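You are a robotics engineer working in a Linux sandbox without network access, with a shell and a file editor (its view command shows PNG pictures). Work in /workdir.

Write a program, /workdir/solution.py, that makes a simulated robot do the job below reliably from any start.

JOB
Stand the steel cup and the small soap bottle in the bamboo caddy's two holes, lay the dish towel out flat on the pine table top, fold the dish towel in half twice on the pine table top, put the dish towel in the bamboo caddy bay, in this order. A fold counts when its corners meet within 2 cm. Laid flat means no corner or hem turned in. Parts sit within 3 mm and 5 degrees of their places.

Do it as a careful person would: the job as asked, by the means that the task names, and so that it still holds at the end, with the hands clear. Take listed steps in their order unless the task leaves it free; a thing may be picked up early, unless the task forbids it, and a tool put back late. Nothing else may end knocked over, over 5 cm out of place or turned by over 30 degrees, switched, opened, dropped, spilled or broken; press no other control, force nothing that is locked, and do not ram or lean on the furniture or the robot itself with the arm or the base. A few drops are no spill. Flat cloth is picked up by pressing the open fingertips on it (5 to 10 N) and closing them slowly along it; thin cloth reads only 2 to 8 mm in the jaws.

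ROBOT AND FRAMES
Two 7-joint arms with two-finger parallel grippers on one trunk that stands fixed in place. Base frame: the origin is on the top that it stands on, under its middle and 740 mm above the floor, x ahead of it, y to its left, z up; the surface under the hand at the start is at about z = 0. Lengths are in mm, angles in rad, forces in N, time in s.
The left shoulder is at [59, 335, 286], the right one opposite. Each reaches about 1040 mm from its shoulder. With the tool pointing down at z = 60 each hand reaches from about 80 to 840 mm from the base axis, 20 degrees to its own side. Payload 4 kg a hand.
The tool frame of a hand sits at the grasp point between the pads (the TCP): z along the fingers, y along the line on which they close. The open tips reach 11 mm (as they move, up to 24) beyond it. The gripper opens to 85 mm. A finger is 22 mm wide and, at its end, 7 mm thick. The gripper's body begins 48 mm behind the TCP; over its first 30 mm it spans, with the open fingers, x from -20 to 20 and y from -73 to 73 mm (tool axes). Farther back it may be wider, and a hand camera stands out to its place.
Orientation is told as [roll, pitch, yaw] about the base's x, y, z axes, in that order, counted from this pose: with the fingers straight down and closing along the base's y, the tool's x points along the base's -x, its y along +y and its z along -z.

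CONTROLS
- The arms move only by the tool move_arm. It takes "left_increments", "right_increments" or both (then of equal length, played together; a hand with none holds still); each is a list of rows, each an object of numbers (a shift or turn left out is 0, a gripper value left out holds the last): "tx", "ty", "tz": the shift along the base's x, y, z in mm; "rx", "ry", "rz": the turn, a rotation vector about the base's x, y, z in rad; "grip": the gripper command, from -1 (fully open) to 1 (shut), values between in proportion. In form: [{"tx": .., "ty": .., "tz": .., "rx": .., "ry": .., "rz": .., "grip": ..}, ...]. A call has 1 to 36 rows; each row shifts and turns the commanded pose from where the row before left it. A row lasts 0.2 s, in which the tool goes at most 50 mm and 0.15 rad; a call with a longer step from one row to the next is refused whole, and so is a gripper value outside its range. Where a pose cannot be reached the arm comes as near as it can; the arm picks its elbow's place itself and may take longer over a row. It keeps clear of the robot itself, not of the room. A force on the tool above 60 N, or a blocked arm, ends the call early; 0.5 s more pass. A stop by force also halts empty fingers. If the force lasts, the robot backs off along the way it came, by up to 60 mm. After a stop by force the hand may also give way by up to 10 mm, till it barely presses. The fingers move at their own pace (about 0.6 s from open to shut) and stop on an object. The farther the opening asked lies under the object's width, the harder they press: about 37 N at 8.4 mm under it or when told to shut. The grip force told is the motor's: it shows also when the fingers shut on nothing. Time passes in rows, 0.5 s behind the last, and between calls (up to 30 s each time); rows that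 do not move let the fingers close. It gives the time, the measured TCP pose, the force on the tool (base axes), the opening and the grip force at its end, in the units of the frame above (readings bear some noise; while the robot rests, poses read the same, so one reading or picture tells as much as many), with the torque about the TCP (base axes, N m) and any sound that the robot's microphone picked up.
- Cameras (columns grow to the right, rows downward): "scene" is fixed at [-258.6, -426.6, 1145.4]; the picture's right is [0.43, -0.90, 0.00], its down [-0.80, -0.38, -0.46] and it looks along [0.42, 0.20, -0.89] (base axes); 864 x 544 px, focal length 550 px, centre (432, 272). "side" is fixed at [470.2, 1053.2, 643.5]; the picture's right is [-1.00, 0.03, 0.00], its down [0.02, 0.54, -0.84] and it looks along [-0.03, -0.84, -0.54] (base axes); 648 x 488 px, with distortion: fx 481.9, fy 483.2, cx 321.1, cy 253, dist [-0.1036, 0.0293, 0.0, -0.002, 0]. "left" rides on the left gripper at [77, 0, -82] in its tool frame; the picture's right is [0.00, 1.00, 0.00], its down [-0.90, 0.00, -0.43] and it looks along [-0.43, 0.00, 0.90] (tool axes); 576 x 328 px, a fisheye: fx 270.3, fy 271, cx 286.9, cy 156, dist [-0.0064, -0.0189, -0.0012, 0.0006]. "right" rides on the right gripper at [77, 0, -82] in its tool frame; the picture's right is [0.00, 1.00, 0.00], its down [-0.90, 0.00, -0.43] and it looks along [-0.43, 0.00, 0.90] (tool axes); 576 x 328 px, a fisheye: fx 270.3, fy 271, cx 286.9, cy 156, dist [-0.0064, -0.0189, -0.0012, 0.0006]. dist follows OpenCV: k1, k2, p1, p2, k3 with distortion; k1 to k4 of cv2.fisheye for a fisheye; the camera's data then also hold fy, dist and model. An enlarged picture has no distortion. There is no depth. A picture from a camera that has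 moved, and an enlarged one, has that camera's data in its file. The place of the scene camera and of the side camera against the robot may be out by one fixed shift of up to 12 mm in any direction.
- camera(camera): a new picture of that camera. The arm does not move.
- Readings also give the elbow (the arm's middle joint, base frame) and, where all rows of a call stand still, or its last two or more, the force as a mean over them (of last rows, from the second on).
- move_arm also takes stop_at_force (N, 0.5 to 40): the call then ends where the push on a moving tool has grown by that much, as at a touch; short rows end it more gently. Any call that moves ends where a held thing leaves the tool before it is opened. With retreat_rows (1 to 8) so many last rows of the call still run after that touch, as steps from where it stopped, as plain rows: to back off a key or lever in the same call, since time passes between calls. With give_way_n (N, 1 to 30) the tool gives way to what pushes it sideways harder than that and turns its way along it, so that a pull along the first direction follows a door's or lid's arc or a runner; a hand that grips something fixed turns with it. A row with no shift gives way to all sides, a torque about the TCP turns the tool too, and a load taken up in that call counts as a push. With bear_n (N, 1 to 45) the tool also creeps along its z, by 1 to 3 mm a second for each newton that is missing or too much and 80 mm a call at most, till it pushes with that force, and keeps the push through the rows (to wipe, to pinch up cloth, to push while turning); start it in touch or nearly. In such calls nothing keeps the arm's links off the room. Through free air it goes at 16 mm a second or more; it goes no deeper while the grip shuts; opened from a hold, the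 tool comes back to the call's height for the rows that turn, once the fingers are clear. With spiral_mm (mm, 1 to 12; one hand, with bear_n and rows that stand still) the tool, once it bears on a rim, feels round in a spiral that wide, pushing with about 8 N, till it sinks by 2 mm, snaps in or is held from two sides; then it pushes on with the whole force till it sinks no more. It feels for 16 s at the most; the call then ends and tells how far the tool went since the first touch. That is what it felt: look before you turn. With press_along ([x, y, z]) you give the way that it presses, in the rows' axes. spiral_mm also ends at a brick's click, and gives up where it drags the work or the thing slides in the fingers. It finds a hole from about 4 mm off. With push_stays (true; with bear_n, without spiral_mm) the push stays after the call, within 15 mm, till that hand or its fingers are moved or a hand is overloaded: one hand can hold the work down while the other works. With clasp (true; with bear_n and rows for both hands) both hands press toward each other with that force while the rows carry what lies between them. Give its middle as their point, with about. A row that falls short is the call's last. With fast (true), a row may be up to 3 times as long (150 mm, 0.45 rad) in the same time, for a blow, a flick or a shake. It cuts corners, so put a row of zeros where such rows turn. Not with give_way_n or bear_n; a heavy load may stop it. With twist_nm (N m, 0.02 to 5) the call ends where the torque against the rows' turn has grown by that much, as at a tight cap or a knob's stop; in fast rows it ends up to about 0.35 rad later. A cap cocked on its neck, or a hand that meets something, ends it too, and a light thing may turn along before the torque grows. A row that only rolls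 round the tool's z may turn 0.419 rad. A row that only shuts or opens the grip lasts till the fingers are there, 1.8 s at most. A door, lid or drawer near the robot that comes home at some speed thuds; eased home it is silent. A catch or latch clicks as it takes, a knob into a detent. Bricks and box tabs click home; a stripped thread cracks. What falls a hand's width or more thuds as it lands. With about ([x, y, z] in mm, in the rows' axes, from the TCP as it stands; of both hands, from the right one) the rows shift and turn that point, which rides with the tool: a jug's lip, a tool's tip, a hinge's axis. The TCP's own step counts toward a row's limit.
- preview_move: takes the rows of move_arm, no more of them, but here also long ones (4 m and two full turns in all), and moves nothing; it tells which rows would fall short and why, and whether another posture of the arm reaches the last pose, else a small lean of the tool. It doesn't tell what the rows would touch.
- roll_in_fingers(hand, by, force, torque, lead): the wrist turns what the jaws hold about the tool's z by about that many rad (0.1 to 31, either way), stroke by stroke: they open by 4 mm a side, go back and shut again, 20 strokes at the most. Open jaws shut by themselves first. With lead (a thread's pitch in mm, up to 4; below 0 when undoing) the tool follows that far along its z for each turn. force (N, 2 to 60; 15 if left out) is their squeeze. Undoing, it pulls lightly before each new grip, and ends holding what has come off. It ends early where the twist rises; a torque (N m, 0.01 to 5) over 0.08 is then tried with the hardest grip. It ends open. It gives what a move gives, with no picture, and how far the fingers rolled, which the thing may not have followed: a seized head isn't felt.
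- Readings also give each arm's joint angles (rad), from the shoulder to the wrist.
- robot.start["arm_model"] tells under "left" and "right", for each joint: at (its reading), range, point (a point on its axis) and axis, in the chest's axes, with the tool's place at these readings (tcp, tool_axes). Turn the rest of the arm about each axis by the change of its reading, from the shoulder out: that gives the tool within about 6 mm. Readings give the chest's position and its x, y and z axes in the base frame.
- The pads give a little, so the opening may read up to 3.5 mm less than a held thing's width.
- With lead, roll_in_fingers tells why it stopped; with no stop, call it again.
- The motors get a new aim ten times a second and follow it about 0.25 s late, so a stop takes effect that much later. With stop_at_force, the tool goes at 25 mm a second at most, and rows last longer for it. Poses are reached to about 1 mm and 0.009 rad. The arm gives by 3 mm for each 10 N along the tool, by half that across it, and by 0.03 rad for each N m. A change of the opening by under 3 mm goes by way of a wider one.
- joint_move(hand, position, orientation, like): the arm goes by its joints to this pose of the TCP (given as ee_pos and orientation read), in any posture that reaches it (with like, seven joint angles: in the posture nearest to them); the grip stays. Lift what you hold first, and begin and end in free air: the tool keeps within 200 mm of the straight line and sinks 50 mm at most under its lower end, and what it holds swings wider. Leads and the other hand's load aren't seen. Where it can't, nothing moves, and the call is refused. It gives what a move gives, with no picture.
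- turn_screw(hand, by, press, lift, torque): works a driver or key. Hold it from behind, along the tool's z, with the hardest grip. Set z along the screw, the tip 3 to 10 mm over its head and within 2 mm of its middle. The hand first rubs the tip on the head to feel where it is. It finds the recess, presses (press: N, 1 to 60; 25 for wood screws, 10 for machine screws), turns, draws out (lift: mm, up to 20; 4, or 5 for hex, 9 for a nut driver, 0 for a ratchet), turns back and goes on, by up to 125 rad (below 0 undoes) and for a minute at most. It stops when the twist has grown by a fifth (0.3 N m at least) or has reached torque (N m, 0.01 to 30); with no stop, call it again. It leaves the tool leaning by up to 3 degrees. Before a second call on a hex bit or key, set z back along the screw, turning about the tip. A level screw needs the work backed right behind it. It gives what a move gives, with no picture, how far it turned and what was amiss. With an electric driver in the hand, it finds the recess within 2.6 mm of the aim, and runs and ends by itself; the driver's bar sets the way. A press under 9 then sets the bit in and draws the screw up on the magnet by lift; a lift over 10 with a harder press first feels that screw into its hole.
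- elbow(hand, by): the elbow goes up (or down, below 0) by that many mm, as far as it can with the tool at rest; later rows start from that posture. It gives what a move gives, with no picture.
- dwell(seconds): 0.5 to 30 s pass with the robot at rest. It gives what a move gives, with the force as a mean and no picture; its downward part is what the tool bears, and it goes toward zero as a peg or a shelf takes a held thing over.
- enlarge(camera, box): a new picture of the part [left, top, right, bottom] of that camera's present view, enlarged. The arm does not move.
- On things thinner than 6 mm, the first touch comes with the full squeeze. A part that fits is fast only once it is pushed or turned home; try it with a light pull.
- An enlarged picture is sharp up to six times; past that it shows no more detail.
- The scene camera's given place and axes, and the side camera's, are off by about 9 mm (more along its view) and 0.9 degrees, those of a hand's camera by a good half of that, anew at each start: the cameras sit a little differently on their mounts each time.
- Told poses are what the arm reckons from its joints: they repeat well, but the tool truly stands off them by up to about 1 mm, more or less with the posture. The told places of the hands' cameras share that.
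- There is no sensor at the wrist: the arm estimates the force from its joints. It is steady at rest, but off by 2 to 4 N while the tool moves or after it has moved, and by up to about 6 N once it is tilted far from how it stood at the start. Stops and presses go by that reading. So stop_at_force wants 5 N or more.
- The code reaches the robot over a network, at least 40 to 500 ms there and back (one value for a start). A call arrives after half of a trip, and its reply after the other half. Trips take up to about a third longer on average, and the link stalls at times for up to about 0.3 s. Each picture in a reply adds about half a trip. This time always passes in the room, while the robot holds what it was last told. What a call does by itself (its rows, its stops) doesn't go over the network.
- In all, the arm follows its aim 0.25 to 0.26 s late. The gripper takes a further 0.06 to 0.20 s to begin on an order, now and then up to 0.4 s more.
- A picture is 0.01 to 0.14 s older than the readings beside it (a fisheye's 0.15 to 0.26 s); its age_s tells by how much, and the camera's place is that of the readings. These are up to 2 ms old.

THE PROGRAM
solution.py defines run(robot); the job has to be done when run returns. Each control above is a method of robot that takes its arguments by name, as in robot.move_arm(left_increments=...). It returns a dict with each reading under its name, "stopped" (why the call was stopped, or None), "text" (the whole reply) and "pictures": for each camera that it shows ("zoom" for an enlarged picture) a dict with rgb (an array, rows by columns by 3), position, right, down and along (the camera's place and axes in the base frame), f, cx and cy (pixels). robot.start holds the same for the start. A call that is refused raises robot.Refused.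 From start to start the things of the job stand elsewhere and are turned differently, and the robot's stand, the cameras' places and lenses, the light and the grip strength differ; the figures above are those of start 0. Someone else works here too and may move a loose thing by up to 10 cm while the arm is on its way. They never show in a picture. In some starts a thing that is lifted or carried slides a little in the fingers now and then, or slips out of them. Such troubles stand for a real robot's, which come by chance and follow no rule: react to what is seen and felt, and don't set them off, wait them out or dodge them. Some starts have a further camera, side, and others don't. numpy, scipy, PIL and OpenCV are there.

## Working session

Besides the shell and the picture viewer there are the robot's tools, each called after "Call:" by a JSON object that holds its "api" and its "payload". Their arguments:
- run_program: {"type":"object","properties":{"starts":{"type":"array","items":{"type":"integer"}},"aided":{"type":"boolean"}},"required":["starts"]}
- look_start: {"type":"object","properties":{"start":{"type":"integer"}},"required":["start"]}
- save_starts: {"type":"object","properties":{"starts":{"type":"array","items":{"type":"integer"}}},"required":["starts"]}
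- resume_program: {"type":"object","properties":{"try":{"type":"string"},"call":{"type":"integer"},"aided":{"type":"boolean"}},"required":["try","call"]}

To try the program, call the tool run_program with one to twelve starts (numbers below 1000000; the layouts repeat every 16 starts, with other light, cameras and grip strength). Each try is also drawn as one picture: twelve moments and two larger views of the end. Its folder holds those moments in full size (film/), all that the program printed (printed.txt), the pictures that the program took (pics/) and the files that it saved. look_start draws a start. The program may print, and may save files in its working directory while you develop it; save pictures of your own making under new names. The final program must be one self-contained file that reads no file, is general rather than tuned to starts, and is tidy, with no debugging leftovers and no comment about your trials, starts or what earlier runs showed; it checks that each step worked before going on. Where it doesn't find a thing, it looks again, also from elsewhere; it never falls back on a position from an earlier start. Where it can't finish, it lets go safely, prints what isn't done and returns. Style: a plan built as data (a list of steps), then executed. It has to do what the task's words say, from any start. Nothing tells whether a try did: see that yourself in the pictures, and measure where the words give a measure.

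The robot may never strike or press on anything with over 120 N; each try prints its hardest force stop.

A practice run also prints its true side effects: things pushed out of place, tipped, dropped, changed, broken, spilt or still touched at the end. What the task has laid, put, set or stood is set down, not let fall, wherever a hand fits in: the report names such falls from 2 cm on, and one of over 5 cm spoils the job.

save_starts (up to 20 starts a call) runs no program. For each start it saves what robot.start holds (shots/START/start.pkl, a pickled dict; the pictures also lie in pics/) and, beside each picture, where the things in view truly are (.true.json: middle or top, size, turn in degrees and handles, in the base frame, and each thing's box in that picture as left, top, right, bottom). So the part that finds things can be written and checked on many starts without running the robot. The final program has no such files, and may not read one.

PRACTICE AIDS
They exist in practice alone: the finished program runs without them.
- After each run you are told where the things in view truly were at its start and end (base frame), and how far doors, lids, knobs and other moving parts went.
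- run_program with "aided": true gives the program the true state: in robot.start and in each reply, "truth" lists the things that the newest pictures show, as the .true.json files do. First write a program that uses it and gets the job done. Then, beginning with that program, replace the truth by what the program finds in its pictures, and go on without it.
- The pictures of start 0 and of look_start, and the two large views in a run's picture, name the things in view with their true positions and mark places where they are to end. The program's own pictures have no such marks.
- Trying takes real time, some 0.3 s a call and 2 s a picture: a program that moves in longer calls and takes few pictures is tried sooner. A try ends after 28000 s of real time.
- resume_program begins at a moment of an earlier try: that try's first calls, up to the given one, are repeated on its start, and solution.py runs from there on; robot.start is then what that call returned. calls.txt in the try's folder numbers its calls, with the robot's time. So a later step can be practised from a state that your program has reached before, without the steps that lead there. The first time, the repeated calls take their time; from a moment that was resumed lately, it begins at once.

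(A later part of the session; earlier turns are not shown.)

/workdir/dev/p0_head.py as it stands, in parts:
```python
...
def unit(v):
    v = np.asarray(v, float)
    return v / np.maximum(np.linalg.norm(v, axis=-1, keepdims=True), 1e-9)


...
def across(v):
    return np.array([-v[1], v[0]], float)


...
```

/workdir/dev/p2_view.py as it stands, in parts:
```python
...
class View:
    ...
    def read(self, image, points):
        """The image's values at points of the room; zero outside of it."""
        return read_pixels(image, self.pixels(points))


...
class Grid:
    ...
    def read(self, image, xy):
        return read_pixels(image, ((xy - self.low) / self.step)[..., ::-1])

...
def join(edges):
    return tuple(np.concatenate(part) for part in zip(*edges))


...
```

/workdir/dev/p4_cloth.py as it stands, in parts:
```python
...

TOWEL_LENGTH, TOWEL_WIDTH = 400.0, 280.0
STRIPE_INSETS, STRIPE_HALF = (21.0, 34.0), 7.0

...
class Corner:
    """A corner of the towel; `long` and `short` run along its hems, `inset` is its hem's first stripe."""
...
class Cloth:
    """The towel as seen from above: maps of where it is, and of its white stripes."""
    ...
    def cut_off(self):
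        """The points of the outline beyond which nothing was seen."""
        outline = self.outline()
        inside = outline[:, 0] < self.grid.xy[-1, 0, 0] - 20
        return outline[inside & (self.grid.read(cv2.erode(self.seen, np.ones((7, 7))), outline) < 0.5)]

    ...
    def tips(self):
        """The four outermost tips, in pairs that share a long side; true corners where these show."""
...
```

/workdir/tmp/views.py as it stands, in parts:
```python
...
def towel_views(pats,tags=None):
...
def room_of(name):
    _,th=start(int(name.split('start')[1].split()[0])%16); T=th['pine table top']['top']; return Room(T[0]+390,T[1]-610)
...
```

```bash
cd /workdir; cat dev/p3_find.py dev/p6_vessel.py
```

```text
# ---------------------------------------------------------------- finding the room and the rigid things

TABLE_MAP, TABLE_SIZE = ((-150, -950), (900, 800)), (793.0, 1211.0)
CADDY_HALF, CADDY_TOP, CADDY_FLOOR = np.array([168.0, 103.0]), 40.0, 6.0
BAY_MIDDLE, BAY_HALF = np.array([36.0, 0.0]), np.array([123.0, 95.0])


@dataclass(frozen=True)
class Vessel:
    """A round thing with a hole of its own, given in the caddy's axes.

    `rings` (radius, height) enclose its top, which looks dark in the mix of colours `shade`.
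    """
    name: str
    radius: float
    height: float
    grip_height: float
    hole: tuple
    hole_radius: float
    rings: tuple
    shade: tuple


CUP = Vessel("steel cup", 27.5, 85.0, 70.0, (-128.0, 50.0), 28.5, ((27.5, 85.0),), (1.5, 0.0, -0.9))
BOTTLE = Vessel("soap bottle", 21.0, 118.0, 76.0, (-128.0, -45.0), 22.0,
                ((21.0, 73.0), (21.0, 80.0), (16.5, 89.0), (11.5, 107.0), (7.0, 116.5)), (0.0, 0.6, 0.4))


@dataclass
class Caddy:
    middle: np.ndarray
    yaw: float

    def place(self, local):
        axis = toward(self.yaw)
        return self.middle + np.asarray(local, float) @ np.array([axis, across(axis)])

    def outline(self, empty):
        """The rims of the empty holes and the edges of the top, each with its darker side on the right."""
        edges = []
        for vessel in empty:
            points, tangents = ring_points(self.place(vessel.hole), vessel.hole_radius, CADDY_TOP)
            edges.append((points, -tangents))
        corners = self.place(CADDY_HALF * [[1, 1], [-1, 1], [-1, -1], [1, -1], [1, 1]])
        for a, b in zip(corners, corners[1:]):
            edges.append(line_points(at(a + 0.03 * (b - a), CADDY_TOP), at(b - 0.03 * (b - a), CADDY_TOP), 20))
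        return join(edges)


def wall_shade(yellow, strength):
    return ramp(yellow, 0.12, 0.18) * ramp(strength, 0.6, 0.45)


def find_walls(views):
    """Where the table meets the wall ahead and the wall on the right; None for one that does not show."""
    grid = Grid(*TABLE_MAP, 4.0)
    ahead, beside = 0, 0
    for view, weight in views:
        yellow, strength, _ = tints(view.rgb)
        wood = view.read(ramp(strength, 0.5, 0.7) * ramp(yellow, 0.2, 0.14) * view.free(), grid.level(0))
        wall = view.read(wall_shade(yellow, strength) * view.free(), grid.level(0))
        for cells in (1, 2, 4, 7):
            ahead = ahead + weight * (np.roll(wood, cells, 0) * np.roll(wall, -cells, 0)).sum(axis=1)
            beside = beside + weight * (np.roll(wood, -cells, 1) * np.roll(wall, cells, 1)).sum(axis=0)
    ahead, beside = ndimage.gaussian_filter1d(ahead, 1), ndimage.gaussian_filter1d(beside, 1)
    corner = grid.place([np.argmax(ahead), np.argmax(beside)])
    return [float(c) if votes.max() > 12 else None for c, votes in zip(corner, (ahead, beside))]


def find_caddy(views, yaw=None):
    """The caddy's rough place from its paler wood and its two dark holes, near a yaw if one is given; or None."""
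    grid = Grid(*TABLE_MAP, 6.0)
    pale, dark, seen = np.zeros((3,) + grid.xy.shape[:2], np.float32)
    for view in views:
        yellow, strength, bright = tints(view.rgb)
        wood = view.read(ramp(strength, 0.5, 0.65) * ramp(yellow, 0.3, 0.2) * view.free(), grid.level(CADDY_TOP))
        light = view.read(np.log(bright), grid.level(CADDY_TOP))
        around = blur(light * wood, 4) / (blur(wood, 4) + 1e-3)
        pale += wood * view.read(2 * ramp(yellow, 0.02, 0.07) - 1, grid.level(CADDY_TOP))
        dark += wood * np.clip((around - light) / 0.25, -1, 1)
        seen += wood
    pale, dark = pale / np.maximum(seen, 1), dark / np.maximum(seen, 1)
    offsets = Grid((-222, -222), (223, 223), grid.step).xy
    best = (0.0, None)
    for yaw in np.radians(np.arange(0, 360, 5)) if yaw is None else yaw + np.radians(np.arange(-60, 61, 5)):
        local = offsets @ np.array([toward(yaw), across(toward(yaw))]).T
        out = (np.abs(local) - CADDY_HALF).max(axis=-1)
        shape = np.where(out < 0, 0.4 + 0.6 * (out > -30), -1.0 * (out < 30))
        holes = sum(np.linalg.norm(local - v.hole, axis=-1) < v.hole_radius for v in (CUP, BOTTLE))
        score = (cv2.filter2D(pale, -1, shape / np.abs(shape).sum(), borderType=cv2.BORDER_CONSTANT)
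                 + cv2.filter2D(dark, -1, 0.5 * holes / holes.sum(), borderType=cv2.BORDER_CONSTANT))
        middle, value = grid.peak(score)
        if value > best[0]:
            best = (value, Caddy(middle, float(wrap(yaw))))
    return best[1] if best[0] > 0.45 else None


def fit_caddy(view, rough, empty):
    """The caddy's exact place from its edges, or None if they are not where they should be."""
    image = np.log(blur(view.rgb[..., 1], 0.7) + 10)
    figures, share = fit_edges(view, image, lambda f: Caddy(f[:2], f[2]).outline(empty),
                               np.r_[rough.middle, rough.yaw], np.array([30, 30, 0.2]), (14, 7, 3, 1.5), 0.06, view.free())
    return Caddy(figures[:2], float(figures[2])) if share > 0.55 else None


def disc(radius, step, inner=-1.0):
    reach = np.ceil(radius / step) * step
    away = np.linalg.norm(Grid((-reach, -reach), (reach + 1, reach + 1), step).xy, axis=-1)
    kernel = (away <= radius) & (away > inner)
    return kernel / kernel.sum()


def top_outline(view, vessel, place, foot):
    """The outline of a standing vessel's top as a camera sees it, with the top on its right."""
    points = np.concatenate([ring_points(place, radius, foot + z, 60)[0] for radius, z in vessel.rings])
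    pixels = view.pixels(points)
    hull = cv2.convexHull(pixels.astype(np.float32), returnPoints=False)[:, 0]
    hull = np.r_[hull, hull[0]]
    along = np.r_[0, np.cumsum(np.linalg.norm(np.diff(pixels[hull], axis=0), axis=1))]
    marks = np.linspace(0, along[-1], 48, endpoint=False)
    points = np.stack([np.interp(marks, along, axis) for axis in points[hull].T], axis=1)
    return points, unit(np.roll(points, -1, axis=0) - np.roll(points, 1, axis=0))


def fit_vessel(view, vessel, rough, reach, foot=0.0):
    """The exact place of a vessel that stands near the rough one; None if it does not show there."""
    shade = np.log(blur(view.rgb, 0.7) + 4) @ np.float32(vessel.shade)
    points, tangents = top_outline(view, vessel, rough, foot)
    shifts = Grid((-reach, -reach), (reach + 1, reach + 1), 0.75).level(0).reshape(-1, 3)
    pixels, normals = edge_normals(view, points + shifts[:, None], tangents)
    inner, outer = (read_pixels(shade, pixels + side * normals) for side in (3, -3))
    score = (ramp(outer - inner, 0.05, 0.55) * read_pixels(view.free(), pixels)).mean(axis=1)
    near = np.linalg.norm(shifts - shifts[np.argmax(score)], axis=1) < 3
    return rough + np.average(shifts[near, :2], axis=0, weights=score[near] ** 12) if score.max() > 0.65 else None


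def find_vessel(view, vessel, room):
    """Where the cup or the bottle stands on the table; None if it does not show."""
    grid = Grid((room.back - TABLE_SIZE[0], room.right), (room.back, room.right + TABLE_SIZE[1]), 3.0)
    yellow, strength, bright = tints(view.rgb)
    free = view.free()

    def share(image, z, radius, inner=-1.0):
        return cv2.filter2D(view.read(image * free, grid.level(z)), -1, disc(radius, grid.step, inner))

    if vessel is CUP:
        steel = ramp(strength, 0.55, 0.35) * (1 - wall_shade(yellow, strength))
        score = (share(steel, vessel.height, 24) * np.sqrt(np.abs(share(ramp(bright, 0.9, 0.65), vessel.height, 24)))
                 * share(1 - steel, vessel.height, 42, 32))
    else:
        amber = ramp(strength - 2 * yellow, 1.4, 1.7)
        score = (share(ramp(bright, 0.5, 0.35) * (1 - amber), vessel.height - 5, 8)
                 * np.minimum(share(amber, 82, 20, 12) / 0.45, 1))
    score = blur(score, 1.0)
    for _ in range(3):
        rough, value = grid.peak(score)
        place = fit_vessel(view, vessel, rough, 14) if value > 0.25 else None
        if place is not None:
            return place
        score[np.linalg.norm(grid.xy - rough, axis=-1) < 30] = 0
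    return None
# ---------------------------------------------------------------- standing the cup and the bottle in the caddy

LOW_CARRY, SWUNG_CARRY, HIGH_CARRY, HOVER = 58.0, 74.0, 140.0, 38.0
LEANS = (0.0, 0.3, -0.3, 0.6, 0.9, -0.6)


@dataclass
class Hold:
    """How the hand stands to an upright vessel."""
    vessel: Vessel
    heading: float
    lean: float

    def pose(self, xy, foot, gap=None):
        return Pose(at(xy, foot + self.vessel.grip_height), grip_frame(self.heading, self.lean), gap)

    def over(self, xy, foot=0.0, gap=None):
        return self.pose(xy, foot + self.vessel.height - self.vessel.grip_height + HOVER, gap)

    def taking(self, xy, height=SWUNG_CARRY):
        return [self.over(xy, 0, FULL_GAP), self.pose(xy, 0), self.pose(xy, height, 0)]

    def placing(self, xy, height=SWUNG_CARRY):
        return [self.pose(xy, height, 0), self.pose(xy, CADDY_FLOOR),
                self.pose(xy, CADDY_FLOOR, 2 * self.vessel.radius + 16), self.over(xy, CADDY_FLOOR)]

    def load(self):
        """A ball round the vessel's lower part, in the tool's frame."""
        return np.r_[-(self.vessel.grip_height - 20) * grip_frame(0, self.lean)[2], self.vessel.radius + 7]


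class Porter:
    """Stands the vessels in their holes."""

    def __init__(self, site):
        self.site, self.body, self.eyes, self.hand = site, site.body, site.eyes, "right"

    def merit(self, path):
        return self.body.best_posture(self.hand, path[:1], path[1:])[0]

    def holds(self, vessel, lean, path):
        """The few holds with which the arm has most room for a path, each with its merit."""
        holds = [Hold(vessel, heading, lean) for heading in np.arange(-np.pi, np.pi, np.pi / 12)]
        rated = [(self.merit(path(hold)), hold) for hold in holds]
        rated.sort(key=lambda entry: abs(entry[1].heading + 0.4) - min(entry[0], 18))
        return [entry for entry in rated[:6] if entry[0] > 2]

    def arc(self, start, end, vessel):
        """A pose between two others, on an arc round the shoulder; None if the vessel would not pass there."""
        shoulder, between = self.body.chains[self.hand].points[1, :2], blend(start, end, 2)[0]
        radius = (dist(start.p[:2], shoulder) + dist(end.p[:2], shoulder)) / 2
        between.p[:2] = shoulder + radius * unit(between.p[:2] - shoulder)
        feet = np.array([[pose.p] for pose in densify([start, between, end], 15)])
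        feet[..., 2] += vessel.radius - vessel.grip_height
        return between if self.body.room.clearance(feet, np.array([vessel.radius]), vessel.name).min() > 10 else None

    def plan(self, vessel, place, hole):
        """The holds at both ends and the level way between them; no way where the arm has to change its posture."""
        best = (0, None)
        for lean in LEANS:
            pairs = list(product(self.holds(vessel, lean, lambda hold: hold.taking(place)),
                                 self.holds(vessel, lean, lambda hold: hold.placing(hole))))
            pairs.sort(key=lambda pair: abs(pair[0][1].heading - pair[1][1].heading))
            for (first_merit, first), (last_merit, last) in pairs[:8]:
                options = [(min(first_merit, last_merit, 18) / 2, (first, [], last))]
                for height in (LOW_CARRY, HIGH_CARRY):
                    taking, placing = first.taking(place, height), last.placing(hole, height)
                    between = self.arc(taking[-1], placing[0], vessel)
                    if between:
                        merit = self.merit([*taking, between, *placing])
                        options.append((merit, (first, [taking[-1], between, placing[0]], last)))
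                        break
                best = max(best, *options, key=lambda option: option[0])
                if best[0] >= 12:
                    return best[1]
        if best[1] is None:
            raise Trouble(f"the {vessel.name} is out of reach")
        return best[1]

    def stand(self, vessel):
        """Takes a vessel to its hole and looks whether it stands in it."""
        body, site = self.body, self.site
        place, hole = site.locate(vessel), site.caddy.place(vessel.hole)
        body.target = vessel.name
        first, way, last = self.plan(vessel, place, hole)
        try:
            place = self.grasp(first, place, [*way, *last.placing(hole)] if way else first.taking(place)[2:])
            self.carry(first, way, last, hole)
            self.insert(last, hole)
        except Trouble:
            if self.holds_fast(vessel) and dist(body.pose(self.hand).p, first.pose(place, 0).p) > 8:
                self.carry(last, [], first, place)
                body.move({self.hand: [first.pose(place, -8)]}, stride=5, stop_at_force=6)
            raise
        finally:
            self.let_go(first)
        site.confirm_in_hole(vessel)

    def holds_fast(self, vessel):
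        return abs(self.body.gap(self.hand) - 2 * vessel.radius + 1) < 4

    def grasp(self, hold, place, later):
        """Grips the vessel after a close look at it; gives its exact place."""
        body, hand, vessel = self.body, self.hand, hold.vessel
        body.reach(hand, [hold.over(place, 0, FULL_GAP)], [hold.pose(place, 0), *later])
        seen = fit_vessel(self.eyes.picture(hand), vessel, place, 24)
        self.site.note_vessel(vessel, seen)
        if seen is None or dist(seen, place) > 9:
            raise Trouble(f"the {vessel.name} has moved")
        body.move({hand: [hold.over(seen)]})
        stopped = body.move({hand: [hold.pose(seen, 0)]}, stride=10, stop_at_force=8)
        self.site.note_vessel(vessel, None)
        if stopped:
            raise Trouble(f"the hand met something on its way down to the {vessel.name}")
        body.set_gap([hand], 0)
        if not self.holds_fast(vessel):
            raise Trouble(f"the fingers missed the {vessel.name}")
        return seen

    def carry(self, first, way, last, goal):
        """Lifts the vessel and brings it over the goal, along the level way if there is one."""
        body, hand, vessel = self.body, self.hand, first.vessel
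        body.move({hand: [body.pose(hand).at_height(way[0].p[2] if way else vessel.grip_height + SWUNG_CARRY)]}, stride=20)
        if way:
            body.move({hand: way[1:]}, stride=30)
        else:
            body.chains[hand].load = first.load()
            body.reach(hand, [last.pose(goal, SWUNG_CARRY)], [last.pose(goal, LOW_CARRY)])
            body.chains[hand].load = NO_LOAD
        body.move({hand: [last.pose(goal, LOW_CARRY)]}, stride=25, rest=1)
        if not self.holds_fast(vessel):
            raise Trouble(f"the {vessel.name} slipped out")

    def insert(self, hold, hole):
        """Lowers the vessel till it touches, and feels for the hole if it stands on the rim."""
        body, hand = self.body, self.hand

        def on_rim():
            return body.pose(hand).p[2] - hold.vessel.grip_height > CADDY_TOP - 12

        body.move({hand: [hold.pose(hole, -4)]}, stride=5, stop_at_force=6)
        if on_rim():
            body.play({hand: [{"tx": 0.0}] * 3}, bear_n=8, spiral_mm=7, press_along=[0, 0, -1])
            body.move({hand: [body.pose(hand).at_height(hold.vessel.grip_height - 4)]}, stride=5, stop_at_force=6)
        if on_rim():
            raise Trouble(f"the {hold.vessel.name} does not go into its hole")

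    def let_go(self, hold):
        """Opens the fingers and lifts them clear of the vessel."""
        body, hand = self.body, self.hand
        body.chains[hand].load = NO_LOAD
        if body.gap(hand) < 2 * hold.vessel.radius + 10:
            body.set_gap([hand], 2 * hold.vessel.radius + 16)
        here = body.pose(hand)
        body.move({hand: [here.at_height(max(here.p[2], hold.over(here.p, CADDY_FLOOR).p[2]))]}, stride=20)
        body.set_gap([hand], FULL_GAP)
        body.target = None
```

```bash
cd /workdir; cat dev/e9.py dev/e12.py dev/e19.py dev/e20.py dev/mock.py dev/data.py; cat tmp/tv2.py tmp/raw.py tmp/cz.py tmp/lg.py; ls runs | tr '\n' ' '
```

```text
def truth_flat(x):
    c=x.own(); s=np.linalg.norm(c-np.roll(c,-1,0),axis=1)
    return x.W()['lies_open']>=0.96 and min(s[0],s[2])>266 and min(s[1],s[3])>386
def rel(t,hands,way,var):
    b=t.b if hasattr(t,'b') else t.body
    if var==0: t.release(hands)
    elif var==1:
        b.play({h:[{'grip':grip_for(g)} for g in (12,25,40,50)] for h in hands})
        b.move({h:[b.pose(h).shifted(at(30*way,25)),b.pose(h).shifted(at(35*way,70),85)] for h in hands},stride=20)
    else:
        b.play({h:[{'grip':grip_for(g)} for g in (10,20,30,30)] for h in hands})
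        b.move({h:[b.pose(h).shifted(at(45*way,3)),b.pose(h).shifted(at(50*way,70),85)] for h in hands},stride=15)
def fold1(x,t,var):
    b=x.b; c=x.own()[:,:2]; far,near=((1,2),(0,3)) if c[1,0]>c[0,0] else ((0,3),(1,2))
    order=(0,1) if c[far[0],1]>c[far[1],1] else (1,0)
    t.park('left'); plans={}
    for h,k in zip(HANDS,order):
        F,N=c[far[k]],c[near[k]]; lo=unit(c[far[1-k]]-F); ln=unit(c[near[1-k]]-N)
        def ps():
            for p in pinches(h,F+14*lo,unit(N-F)):
                for el in ((0.6,0.3,0,-0.3) if var==1 else (0,-0.3)):
                    yield p,t.folding(p,N+14*ln,10,el),p,el,k
        plans[h]=t.plan(h,ps())
        if plans[h] is None: raise Trouble('fold1 no plan')
    for h in HANDS: t.take(plans[h][2],plans[h][1])
    x.snap('f1p'); c=x.own()[:,:2]
    def paths():
        o={}
        for h in HANDS:
            _,_,p,el,k=plans[h]; N=c[near[k]]; o[h]=t.folding(p,N+14*unit(c[near[1-k]]-N),10,el)
        return o
    print('f1 head',[(round(plans[h][2].heading,1),plans[h][3]) for h in HANDS])
    b.move({h:p[:3] for h,p in paths().items()},stride=20,rest=1)
    x.d.tag='f1v'
    for h in HANDS: t.eyes.picture(h)
    x.show('f1v'); c=x.own()[:,:2]
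    b.move({h:p[3:] for h,p in paths().items()},stride=15,rest=1)
    rel(t,HANDS,unit(c[near[0]]-plans['left'][2].hem+c[near[1]]-plans['right'][2].hem),var)
    t.spot=c[list(near)].mean(0)+[70,0]
def fold2(x,t,var,inset):
    b=x.b; c=x.own()[:,:2]; A,B=(c[0]+c[1])/2,(c[2]+c[3])/2
    if A[1]<B[1]: A,B=B,A
    u=unit(B-A); v=across(u); v=v*np.sign(v[0]); A,B=A+inset*v,B+inset*v
    t.park('left')
    for h,F,N in (('right',A,B),('left',B,A),('right',B,A)):
        def ps():
            for p in pinches(h,F,unit(N-F),36):
                for el in ((0.6,0.3,0) if var==1 else (0,0.3)): yield p,t.folding(p,N,14,el),p,el
        pl=t.plan(h,ps())
        if pl: break
    else: raise Trouble('fold2 no plan')
    p=pl[2]; t.take(p,pl[1]); x.snap('f2p'); print('f2',h,round(p.heading,1),pl[3],np.round(F))
    def path():
        c=x.own()[:,:2]; N2=min(((c[0]+c[1])/2,(c[2]+c[3])/2),key=lambda q:dist(q,N)) if x.d.tag=='f2p' else None
        return t.folding(p,N2+inset*v,14,pl[3])
    pa=path(); b.move({h:pa[:2]},stride=20,rest=1); x.snap('f2m'); b.move({h:pa[2:3]},stride=20,rest=1); x.d.tag='f2v'; t.eyes.picture(h)
    b.move({h:pa[3:]},stride=15,rest=1); rel(t,[h],unit(N-F),var)
    t.spot=(3*N+F)/4+(70-inset)*v
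    return unit(N-F)
def stow(x,t,cloth,way,var):
    b=x.b; o=cloth.outline(); mid=cloth.middle(); off=o-mid; o2=o[np.abs(off@across(way))<8]; spine=o2[np.argmin(o2@way)]
    bay=t.caddy.place(BAY_MIDDLE); h='right'; t.park('left'); b.room.things.pop('caddy')
    def ps():
        for p in pinches(h,spine,way,30):
            fr=grip_frame(p.heading+wrap(np.pi-bearing(p.inward))); end=bay+[100-25,0]
            for lean in (0.3,0.6):
                yield p,[p.lifted(20),tips_at(spine+100*way,130,p.frame()),tips_at(spine+150*way,240,tipped(p.frame(),AHEAD,lean)),tips_at(bay+[-100,0],250,tipped(fr,AHEAD,lean)),
                   tips_at(bay+[-100,0],190,tipped(fr,AHEAD,lean)),tips_at(end+[-25,0],35,fr),tips_at(end,16,fr)],p
    pl=t.plan(h,ps())
    if pl is None: raise Trouble('stow no plan')
    t.take(pl[2],pl[1]); x.snap('sp'); b.move({h:pl[1][:3]},stride=20,rest=2); x.snap('sh'); b.move({h:pl[1][3:4]},stride=25,rest=3); b.move({h:pl[1][4:]},stride=18,rest=1)
    t.release([h],44); x.d.tag='se'; t.eyes.look(h,bay,330); x.show('se'); print('bay',bay)
def run(robot):
    x=X(robot); b=x.b; d=x.d; t=towel_of(x); k=int(x.W()['centre'][0]); var=k%3; inset=(70,45)[k//3%2]; print('var',var,inset)
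    t.watch=lambda tag:(x.snap(tag,p=(550,t.middle_y,150),r=140),setattr(d,'tag','w'))
    try:
        for n in range(6):
            d.tag=f's{n}'; cl=t.survey(); x.show(f's{n}'); d.tag=f'w{n}'
            if truth_flat(x): break
            if n==5 or d.t>260: return
            try: t.spread_once(cl)
            except Trouble as e:
                print('trouble',d.t,e); t.let_go()
        print('calls',len(d.log)); d.tag='f1t'; fold1(x,t,var); d.tag='f1'; t.survey(); x.show('f1'); print('calls',len(d.log))
        d.tag='f2t'; way=fold2(x,t,var,inset); d.tag='f2'; cl=t.survey(330); x.show('f2'); print('calls',len(d.log))
        d.tag='st'; stow(x,t,cl,way,var)
    except Trouble as e: print('TROUBLE',e)
    finally: d.save()
NAMES={CUP:'steel brush cup',BOTTLE:'small soap bottle'}
def run(robot):
    d=Dev(robot); b=Body(d); eyes=Eyes(b); site=Site(b,eyes); P=Porter(site)
    def tv(tag):
        note(tag,round(d.t),*[(d.th.get(n,{}).get('centre'),d.th.get(n,{}).get('tilt')) for n in NAMES.values()],'tcp',b.pose('right').p,b.gap('right'),{v.name:p.round() for v,p in site.places.items()},site.caddy and site.caddy.middle.round(1))
    try:
        d.tag='survey'; site.survey(); tv('survey'); T=d.th['pine table top']['top']; note('room',b.room.back-T[0]-390,b.room.right-T[1]+613)
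        for v in (CUP,BOTTLE):
            for k in range(4):
                d.tag=v.name
                try: P.stand(v); tv('ok'); break
                except Trouble as e: tv('fail'); print('trouble',round(d.t),e); note('trouble',e); d.camera(camera='right')
        if any(l['kw'].get('spiral_mm') for l in d.log): print('spiral')
    except Trouble as e: print('TROUBLE',e)
    finally: d.save()
def run(robot):
    x=X(robot); b=x.b; d=x.d; t=towel_of(x); h='right'
    def spread():
        c=x.own(); return max(dist(p,q) for p,q in combinations(c,2))
    def pic(tag): d.tag=tag; d.enlarge(camera=h,box=[127,8,447,328]); x.show(f'{tag} g{b.gap(h)} sp{spread():.0f}'); d.tag='w'
    try:
        t.spot=np.array([420,-80.]); t.park('left')
        for n,(end,depth,gap,press,step,still) in enumerate(TRIALS):
            d.tag='s'; v=t.eyes.look_round(h,t.spot,300); cl=Cloth([v],b.room); x.show(f's spread {spread():.0f}'); d.tag='w'
            if spread()>40: break
            o=cl.outline(); mid=cl.middle(); u=cl.grain(); u=u*np.sign(u@(x.own()[:,:2].mean(0)-mid))*(1 if end=='hem' else -1)
            o2=o[np.abs((o-mid)@across(u))<8]; P=o2[np.argmax(o2@u)]
            def ps():
                for p in pinches(h,P,-u,Bite(depth,gap,press,step/(gap+7))):
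                    p.bite=Bite(depth,gap,press,step/(gap+7)); f=grip_frame(p.heading,p.lean); M=P-(depth-5 if still else depth-gap/2)*u
                    yield p,[tips_at(M,25,f),tips_at(P-90*u,110,f),tips_at(P-170*u,185,f),tips_at(P-190*u,150,f),tips_at(M-30*u,25,f),tips_at(M,8,f)]
            pl=t.plan(h,ps()); p=pl[0]; b.reach(h,p.approach(),with_rise(pl[1])); _,above,down=p.approach()
            b.move({h:[above.shifted(6*UP,above.gap)]},stride=30); b.move({h:[down.shifted(-8*UP)]},stride=5,stop_at_force=6); note(end,depth,gap,press,step,still,'lean',p.lean,'z',b.pose(h).p[2]-down.p[2])
            gs=np.linspace(gap,0,11); f=grip_frame(p.heading,p.lean); poses=[]
            for g in gs:
                R=tipped(f,-u,step/(max(g,14)+7)); side_=np.sign(R[:2,1]@-u); inner=P-(depth-(0 if still else (gap-g)/2))*u
                poses.append(Pose(at(inner,0)-side_*g/2*R[:,1]-24*R[:,2],R,g))
            rows=[{k:v for k,v in row_between(a,c).items() if k!='tz'} for a,c in zip(poses,poses[1:])]
            b.play({h:[{'tx':0}]*2+rows},bear_n=press,press_along=[0,0,-1]); pic('shut')
            b.move({h:pl[1][:1]},stride=15,rest=2); pic('lift')
            b.move({h:pl[1][1:3]},stride=18,rest=2); pic('hang'); b.move({h:pl[1][3:]},stride=15,rest=1)
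            b.play({h:[{'grip':grip_for(g)} for g in np.linspace(16,50,4)]}); b.play({h:[{'tz':10},{'tz':30},{'tz':30}]}); t.spot=mid
        d.tag='s'; t.eyes.look_round(h,t.spot,300); x.show(f's spread {spread():.0f}')
    except Trouble as e: print('TROUBLE',e)
    finally: d.save(); print(open('notes.txt').read())
TRIALS=[('spine',62,70,8,5,True),('hem',58,66,8,6,True),('spine',50,58,8,5,True)]
def run(robot):
    x=X(robot); b=x.b; d=x.d; t=towel_of(x); blind(t); h='left'
    def up(h,tag):
        b.play({h:[{'tz':10},{'tz':20}]}); b.move({h:[b.pose(h).at_height(115)]},stride=25,rest=1); side(x,x.own()[1],tag,45)
    try:
        x.snap('s'); inw=unit([1,-1]); side(x,x.own()[1],'a',45)
        for z in (4,2.2):
            P=x.own()[1,:2]; dn=press_plan(t,h,P+28*inw,bearing(across(inw)),moves=[-60*inw]); touch(b,h,dn); z0=b.pose(h).p[2]; note('z',z0-dn.p[2])
            b.move({h:[b.pose(h).shifted((z-1)*UP)]},stride=5,rest=1); side(x,at(P,5),'b',45)
            for k in range(3): b.move({h:[b.pose(h).shifted(at(-18*inw,0))]},stride=6); side(x,at(P,5),'c',45)
            up(h,'d')
    except Trouble as e: print('TROUBLE',e)
    finally: d.save(); print(open('notes.txt').read())
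import sys; sys.path.insert(0,'/workdir/dev')
from data import *
exec(open('/workdir/solution.py').read())
class Mock:
    class Refused(Exception): pass
    def __init__(s,i):
        s.start,s.th=start(i); s.start=dict(s.start,truth=list(s.th.values())); s.s={k:v for k,v in s.start.items() if k not in('pictures',)}; s.t=0; s.swings=0
        s.ch={h:Chain(s.start['arm_model'][h],np.array(s.start['chest position'])) for h in HANDS}
        for h in HANDS: s.put(h,np.array([s.s[h+'_joint angles']]))
    def put(s,h,q):
        _,_,p,R=s.ch[h].forward(q); s.s[h+'_joint angles']=q[0].tolist(); s.s[h+'_ee_pos']=p[0].tolist(); s.s[h+'_orientation']=Rotation.from_matrix(R[0]@np.diag([-1.,1,-1])).as_euler('xyz').tolist()
    def out(s,stopped=None): s.s['stopped']=stopped; s.s['time_s']=round(s.t,1); return dict(s.s)
    def move_arm(s,**kw):
        st=None
        for h in HANDS:
            rows=kw.get(h+'_increments') or []; assert len(rows)<=36; q=np.array([s.s[h+'_joint angles']]); _,_,p,R=s.ch[h].forward(q); p,R=p[0],R[0]
            for r in rows:
                d=np.array([r.get(k,0) for k in('tx','ty','tz','rx','ry','rz')]); assert np.linalg.norm(d[:3])<=50*(3 if kw.get('fast') else 1) and np.linalg.norm(d[3:])<=.15*(3 if kw.get('fast') else 1),d
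                p=p+d[:3]; R=turn(d[3:])@R; q,_=s.ch[h].solve(q,Pose(p,R),3)
                if 'grip' in r: s.s[h+'_finger_gap']=max((1-r['grip'])/2*85,2.0)
                if kw.get('stop_at_force') and p[2]+tip_reach(s.s[h+'_finger_gap'])*R[2,2]<0: st='force'; break
            s.put(h,q)
        s.t+=0.2*max(len(kw.get(h+'_increments') or []) for h in HANDS)+0.8
        return s.out(st)
    def joint_move(s,hand,position,orientation,like): s.put(hand,np.array([like])); s.t+=4; s.swings+=1; return s.out()
    def enlarge(s,**kw): return dict(pictures={'zoom':dict(rgb=np.zeros((4,4,3),np.uint8),f=1,cx=0,cy=0,position=[0,0,0],right=[1,0,0],down=[0,1,0],along=[0,0,1])})
    camera=enlarge
def why(b,hand,path,later=()):
    ch=b.chains[hand]; q=ch.postures(path[0])
    if not len(q): print('  no posture'); return
    m=b.rate(hand,q,path,later); k=np.argmax(m); poses=densify([*path,*later]); tr,miss=ch.follow(q[k:k+1],poses); tr=tr[:,0]; g=b.gaps(hand,poses)
    mid,r=ch.balls(tr,g); room=b.room.clearance(mid,r); i=np.argmin(room)
    per=[b.room.clearance(np.concatenate([mid[i:i+1,[j]*5]],1),r[[j]*5])[0] if j<len(r)-4 else 99 for j in range(len(r))]
    sl=ch.slack(tr); j=np.argmin(sl); jj=np.argmin(np.minimum(tr[j]-ch.low,ch.high-tr[j])-JOINT_MARGINS)
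    print(f'  {hand} merit {m[k]:.0f} miss {miss[0]:.1f} room {room[i]:.0f} at {poses[i].p.round()} ball {np.argmin(per)} {mid[i,np.argmin(per)].round()} slack {600*sl[j]:.0f} j{jj+1} at {poses[j].p.round()} mast {ball_gap(mid,r,MAST_BALLS[:,:3],MAST_BALLS[:,3]).min()-10:.0f} other {ball_gap(mid,r,*b.balls(other_hand(hand)))[:len(densify(path))].min()-10:.0f} q0 {q[k].round(1)}')
_choose=Body.choose
def choose(s,hand,plans,enough=20.):
    plans=list(plans); p=_choose(s,hand,plans,enough)
    if p is None:
        ms=[s.best_posture(hand,*pl[:2])[0] for pl in plans]; print()
        for k in np.argsort(ms)[::-1][:2]: why(s,hand,*plans[k][:2])
    return p
Body.choose=choose
import pickle,json,glob,sys,numpy as np,cv2
sys.path.insert(0,'/workdir/dev')
from mont import mont
np.set_printoptions(precision=2,suppress=True,linewidth=200)
def shots(path):
    sh=pickle.load(open(f'/workdir/runs/{path}/shots.pkl','rb'))
    for s in sh: s['pic']['rgb']=cv2.imdecode(s['pic']['rgb'],1)
    return sh
def start(i):
    s=pickle.load(open(f'/workdir/shots/{i}/start.pkl','rb'));th={}
    for c in s['pictures']:
        for t in json.load(open(f'/workdir/shots/{i}/pics/000_{c}.true.json'))['things']: th[t['name']]=t
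    return s,th
def src(*names): return ''.join(open(f'/workdir/dev/{n}.py').read() for n in names)
def bgr(im): return np.ascontiguousarray(im[...,::-1])
exec(open('/workdir/tmp/views.py').read())
# usage: tv2.py cols size half run:tag,tag ...   (first picture of each tag; tag may be an index)
cols,size,half=map(int,sys.argv[1:4]); ims=[]
for a in sys.argv[4:]:
    r,tags=a.split(':'); r=r.replace('.','_start'); sh=shots(r); vs={int(n.split()[1]):(n,v,w) for n,v,w in towel_views([r])}
    for tag in tags.split(','):
        k=int(tag) if tag.isdigit() else next((k for k,s in enumerate(sh) if s['tag']==tag),None)
        if k is None: continue
        if k not in vs or sh[k]['tag'] in('f1v','f2v'):
            im=cv2.resize(bgr(sh[k]['pic']['rgb']),(size,size)); cv2.putText(im,f'{r} {k} {tag}',(4,16),0,.5,(255,255,0),1); ims.append(im); continue
        n,v,w=vs[k]; cl=Cloth([v],room_of(n))
        if cl.area>500: ims.append(draw(n+' '+sh[k]['tag'],v,w,cl,cl.corners(0.2),half,size))
mont(ims,'/workdir/tmp/a.png',cols,size); print(len(ims))
import sys; sys.path.insert(0,'/workdir/dev')
from data import *
# raw.py cols size run[:tags] ...
cols,size=map(int,sys.argv[1:3]); ims=[]
for a in sys.argv[3:]:
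    r,_,tags=a.partition(':'); r=r.replace('.','_start')
    for k,s in enumerate(shots(r)):
        if tags and s['tag'] not in tags.split(',') and str(k) not in tags.split(','): continue
        im=bgr(s['pic']['rgb']); im=cv2.resize(im,(size,int(size*im.shape[0]/im.shape[1])),interpolation=cv2.INTER_AREA); cv2.putText(im,f"{r.replace('_start','.')} {k} {s['tag']}",(4,16),0,.5,(255,255,0),1); ims.append(im)
mont(ims,'/workdir/tmp/a.png',cols,size); print(len(ims))
exec(open('/workdir/tmp/views.py').read())
# cz.py cols half corner run ...  : close crops round one corner in every hand picture that shows it
cols,half,k=map(int,sys.argv[1:4]); ims=[]
for n,v,w in towel_views([a.replace('.','_start') for a in sys.argv[4:]]):
    c=np.array(w['own_corners'][k])
    if w['lies_open']<.4 or read_pixels(cv2.erode(v.free(),np.ones((41,41)),borderValue=0),v.pixels(c)[None])[0]<.99: continue
    G=Grid(c[:2]-half,c[:2]+half,half/120); im=np.clip(bgr(v.read(v.rgb,G.level(2))[::-1,::-1])*1.25,0,255).astype(np.uint8)[:240,:240].copy(); cv2.circle(im,(120,120),2,(0,255,0),-1)
    cv2.putText(im,n.replace('_start','.')+f' c{k} z{c[2]:.0f}',(2,12),0,.42,(255,255,0),1); ims.append(im)
mont(ims,'/workdir/tmp/a.png',cols,240); print(len(ims))
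import sys; sys.path.insert(0,'/workdir/dev')
from data import *
L=pickle.load(open('/workdir/runs/%s/log.pkl'%sys.argv[1].replace('.','_start'),'rb')); a,b=int(sys.argv[2]),int(sys.argv[3]); hs=sys.argv[4] if len(sys.argv)>4 else 'lr'
for k,l in list(enumerate(L))[a:b or None]:
    s=l['state']
    if 'time_s' not in s: print(k,l['name'],l['tag']); continue
    print(k,l['name'][:5],l['tag'],{x:y for x,y in l['kw'].items() if 'incr' not in x and x not in('position','orientation','like','press_along')},[(x[0],len(y)) for x,y in l['kw'].items() if 'incr' in x],s['time_s'],(s['stopped'] or '')[:70],*[f"|{h[0]} {np.round(s[h+'_ee_pos']).astype(int).tolist()} F{np.round(s[h+'_wrist_force']).astype(int).tolist()} g{s[h+'_finger_gap']},{s[h+'_finger_force']}" for h in('left','right') if h[0] in hs])
    if len(sys.argv)>5: print('   ',s['text'][:int(sys.argv[5])].replace('\n',' / '))
002_start0 003_start0 003_start2 003_start3 003_start8 004_start0 004_start1 004_start11 004_start12 004_start13 004_start14 004_start15 004_start18 004_start2 004_start4 004_start7 004_start9 005_start11 005_start13 005_start5 005_start7 005_start8 005_start9 006_start0 006_start12 006_start13 006_start5 006_start7 006_start8 007_start0 007_start11 007_start12 007_start14 007_start2 007_start4 007_start6 007_start8 008_start0 008_start1 008_start12 008_start13 008_start2 008_start4 008_start7 008_start8 009_start13 009_start4 010_start0 010_start1 010_start12 010_start13 010_start14 010_start15 010_start2 010_start5 010_start6 010_start8 011_start0 011_start12 011_start15 011_start16 011_start28 011_start31 011_start32 011_start44 011_start47 011_start48 011_start63 011_start79 012_start0 012_start1 012_start11 012_start12 012_start13 012_start14 012_start15 012_start2 012_start4 012_start5 012_start7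 012_start9 013_start19 013_start20 013_start22 013_start23 013_start24 013_start25 013_start26 013_start27 013_start36 013_start39 013_start43 013_start45 014_start32 015_start32 016_start32 017_start32 018_start32 019_start32 020_start32 021_start0 022_start0 023_start5 
```

```bash
cd /workdir; cat tmp/views.py; python3 tmp/tv2.py 4 400 290 010.0:s0,s1,s2,f1 010.2:s0,s1,s2,f1 010.5:s0,s1,s2,s3; cat runs/010_start0/notes.txt
```

```text
import sys,time,os; sys.path.insert(0,'/workdir/dev')
from data import *
exec(src('p0_head','p1_motion','p2_view','p3_find'))
def towel_views(pats,tags=None):
    out=[]
    cache=pickle.load(open('/workdir/tmp/mo.pkl','rb')) if os.path.exists('/workdir/tmp/mo.pkl') else {}
    for pat in pats:
      for r in sorted(glob.glob('/workdir/runs/'+pat)):
        r=r.split('/')[-1]
        if not os.path.exists(f'/workdir/runs/{r}/shots.pkl'): continue
        for k,s in enumerate(shots(r)):
            if s['cam']=='scene' or s['kind']!='enlarge' or (tags and s['tag'] not in tags): continue
            w=[t for t in s['truth'] or [] if t['name']=='dish towel']
            if not w: continue
            gap=s['state'][s['cam']+'_finger_gap']; key=(r.split('start')[1],s['cam'])
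            if cache.get(key) is None and gap>80: cache[key]=mount_offset(View(s['pic'],gap=gap))
            out.append((f'{r} {k}',View(s['pic'],cache.get(key),gap),w[0]))
    pickle.dump(cache,open('/workdir/tmp/mo.pkl','wb'))
    return out
exec(src('p4_cloth'))
def room_of(name):
    _,th=start(int(name.split('start')[1].split()[0])%16); T=th['pine table top']['top']; return Room(T[0]+390,T[1]-610)
def draw(name,v,w,cl,cs,half=200,size=440):
    c=cl.middle(); G=Grid(c-half,c+half,2*half/size); im=np.clip(bgr(v.read(v.rgb,G.level(2))[::-1,::-1])*1.25,0,255).astype(np.uint8)
    P=lambda p:tuple((size-1-(np.asarray(p)[:2]-G.low)/G.step)[::-1].round().astype(int).tolist())
    cv2.polylines(im,[np.array([P(p) for p in cl.outline()])],True,(255,255,255),1)
    for k,p in enumerate(w['own_corners']): cv2.circle(im,P(p),3,(0,255,0),-1); cv2.putText(im,str(k),P(np.array(p[:2])+[4,-4]),0,.5,(0,255,0),1)
    for k in cs:
        cv2.line(im,P(k.p),P(k.p+40*k.long),(0,0,255),1); cv2.line(im,P(k.p),P(k.p+k.inset*k.short),(255,0,0),2); cv2.putText(im,f'{k.score:.2f}',P(k.p-20*(k.long+k.short)+[0,12]),0,.5,(255,255,0),2)
    cv2.putText(im,name,(4,16),0,.5,(255,255,0),1); return im
10cat: runs/010_start0/notes.txt: No such file or directory
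```

View /workdir/tmp/a.png

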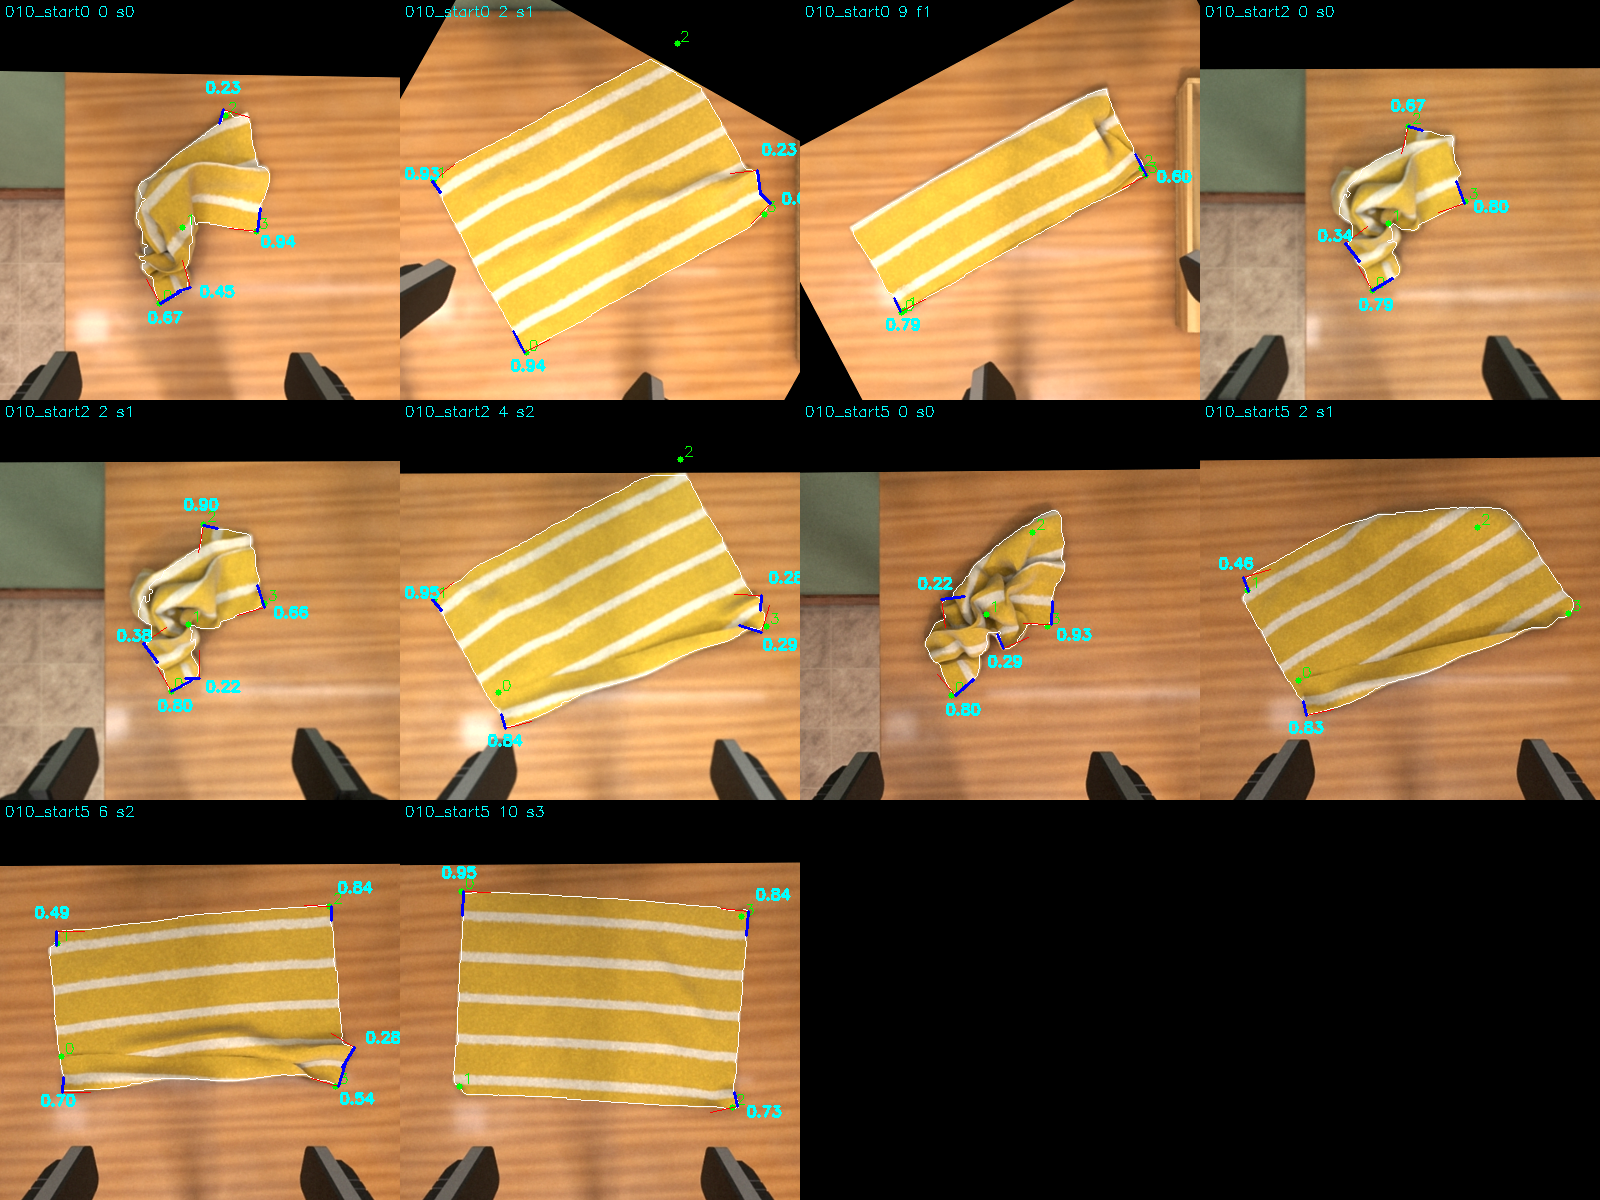

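```bash
cd /workdir; python3 - <<'E'
import re
s=open('dev/p4_cloth.py').read()
s=s.replace("TOWEL_LENGTH, TOWEL_WIDTH = 400.0, 280.0\nSTRIPE_INSETS, STRIPE_HALF = (21.0, 34.0), 7.0","TOWEL_LENGTH, TOWEL_WIDTH = 411.0, 291.0\nSTRIPE_INSETS, STRIPE_HALF, STRIPE_PITCH = (21.0, 34.0), 7.0, 59.0")
s+='''
    def squared(self, corner):
        """A tip as the meeting of the two edges that run toward it, and how far the cloth falls short of that."""
        outline, lines = self.outline(), []
        off = outline - corner.p
        for along, aside in ((corner.long, corner.short), (corner.short, corner.long)):
            points = outline[(off @ along > 24) & (off @ along < 85) & (np.abs(off @ aside) < 0.5 * (off @ along) + 8)]
            if len(points) < 10:
                return corner, np.inf
            line = cv2.fitLine(points.astype(np.float32), cv2.DIST_HUBER, 0, 0.01, 0.01)[:, 0].astype(float)
            lines.append((line[2:], line[:2] * np.sign(line[:2] @ along)))
        (a, long), (b, short) = lines
        if abs(long @ short) > 0.6:
            return corner, np.inf
        p = a + long * ((b - a) @ across(short)) / (long @ across(short))
        return Corner(p, long, short, corner.inset, corner.score), float(((outline - p) @ unit(long + short))[
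            np.linalg.norm(outline - p, axis=1) < 60].min(initial=60))
'''
open('dev/p4_cloth.py','w').write(s)
E
cat > tmp/fl.py <<'E'
exec(open('/workdir/tmp/views.py').read())
rows=[]
for n,v,w in towel_views(sys.argv[1:]):
    if w['lies_open']<.85 or v.position[2]<300: continue
    cl=Cloth([v],room_of(n))
    if cl.area<500 or len(cl.cut_off())>=4: continue
    c=np.array(w['own_corners']); T=[[cl.squared(k) for k in s] for s in cl.tips()]
    P=np.array([[k.p for k,_ in s] for s in T]); out=[]
    for s in T:
        for k,b in s:
            i=np.argmin(np.linalg.norm(c[:,:2]-k.p,axis=1)); d=c[i,:2]-k.p; out.append(f'c{i} b{b:4.1f} s{k.score:.2f} i{k.inset:2.0f} d({d@k.long:3.0f},{d@k.short:3.0f},z{c[i,2]:2.0f})')
    print(n.replace('_start','.').ljust(10),w['lies_open'],f"A{cl.area/TOWEL_LENGTH/TOWEL_WIDTH:.3f} L",np.linalg.norm(P[:,0]-P[:,1],axis=1).round(),'W',np.linalg.norm(P[0]-P[1],axis=1).round(),' | '.join(sorted(out)))
E
python3 tmp/fl.py '00[6-9]*' '01[01]*' '01[4-9]*'
```

```text
Traceback (most recent call last):
  File "/workdir/tmp/fl.py", line 3, in <module>
    for n,v,w in towel_views(sys.argv[1:]):
                 ~~~~~~~~~~~^^^^^^^^^^^^^^
  File "<string>", line 15, in towel_views
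KeyError: 'side_finger_gap'
```

```bash
cd /workdir; sed -i "s/if s\['cam'\]=='scene' or/if s['cam'] in('scene','side') or/" tmp/views.py; python3 tmp/fl.py '00[6-9]*' '01[01]*' '01[4-9]*'
```

```text
010.13 9   0.87 A0.875 L [413. 406.] W [258. 252.] c0 b-1.2 s0.89 i34 d( -3, -4,z 2) | c1 b 0.5 s0.00 i 0 d( -1, 24,z 3) | c2 b-1.2 s0.00 i 0 d( -1, 19,z 4) | c3 b-0.3 s0.87 i34 d(  1,  0,z 5)
010.5 10   0.99 A1.009 L [412. 404.] W [284. 295.] c0 b 1.9 s0.95 i34 d( -4,  0,z 1) | c1 b11.7 s0.15 i21 d(  8, 12,z10) | c2 b-6.5 s0.73 i21 d( -1,  0,z15) | c3 b-1.4 s0.84 i34 d(  8,  7,z14)
010.6 8    0.88 A0.873 L [412. 400.] W [258. 255.] c0 b-0.4 s0.80 i34 d( -3, -3,z 1) | c1 b 4.4 s0.00 i 0 d(  1, 23,z 3) | c2 b 1.1 s0.00 i 0 d(  5, 19,z23) | c3 b 9.0 s0.00 i 0 d( 11, 10,z13)
010.6 10   0.87 A0.875 L [411. 405.] W [256. 251.] c0 b 0.5 s0.83 i34 d( -1, -3,z 1) | c1 b 2.0 s0.00 i 0 d(  0, 22,z 3) | c2 b-0.5 s0.00 i 0 d(  2, 23,z21) | c3 b 8.5 s0.00 i 0 d( 10, 10,z13)
010.6 16   0.9 A0.920 L [408. 407.] W [279. 209.] c0 b-6.0 s0.62 i21 d( -1, -4,z 4) | c1 b 0.6 s0.38 i21 d( 18, 53,z 1) | c2 b-0.4 s0.80 i21 d(  6, -0,z12) | c3 b 7.5 s0.58 i21 d( 16,  1,z 5)
011.16 6   0.91 A0.921 L [409. 397.] W [291. 221.] c0 b-7.2 s0.92 i34 d(-14,  3,z 1) | c1 b 9.3 s0.70 i21 d(  1,  4,z 1) | c2 b-2.8 s0.81 i21 d( -0, -5,z 5) | c3 b 4.7 s0.00 i 0 d(  2,  2,z 1)
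014.32 5   0.98 A1.001 L [413. 415.] W [287. 285.] c0 b-1.9 s0.41 i21 d( -2, -2,z 4) | c1 b16.9 s0.00 i 0 d( 15, 17,z 1) | c2 b-3.2 s0.72 i21 d(  1, -3,z 6) | c3 b 9.1 s0.71 i21 d( 18,  4,z 1)
019.32 7   0.91 A0.893 L [410. 403.] W [280. 255.] c0 b-0.3 s0.72 i34 d( -6, -1,z 5) | c1 b-1.9 s0.00 i 0 d(  1, 30,z 3) | c2 b-5.6 s0.00 i 0 d(  2,-12,z10) | c3 b 0.4 s0.84 i34 d(  6,  1,z11)
```

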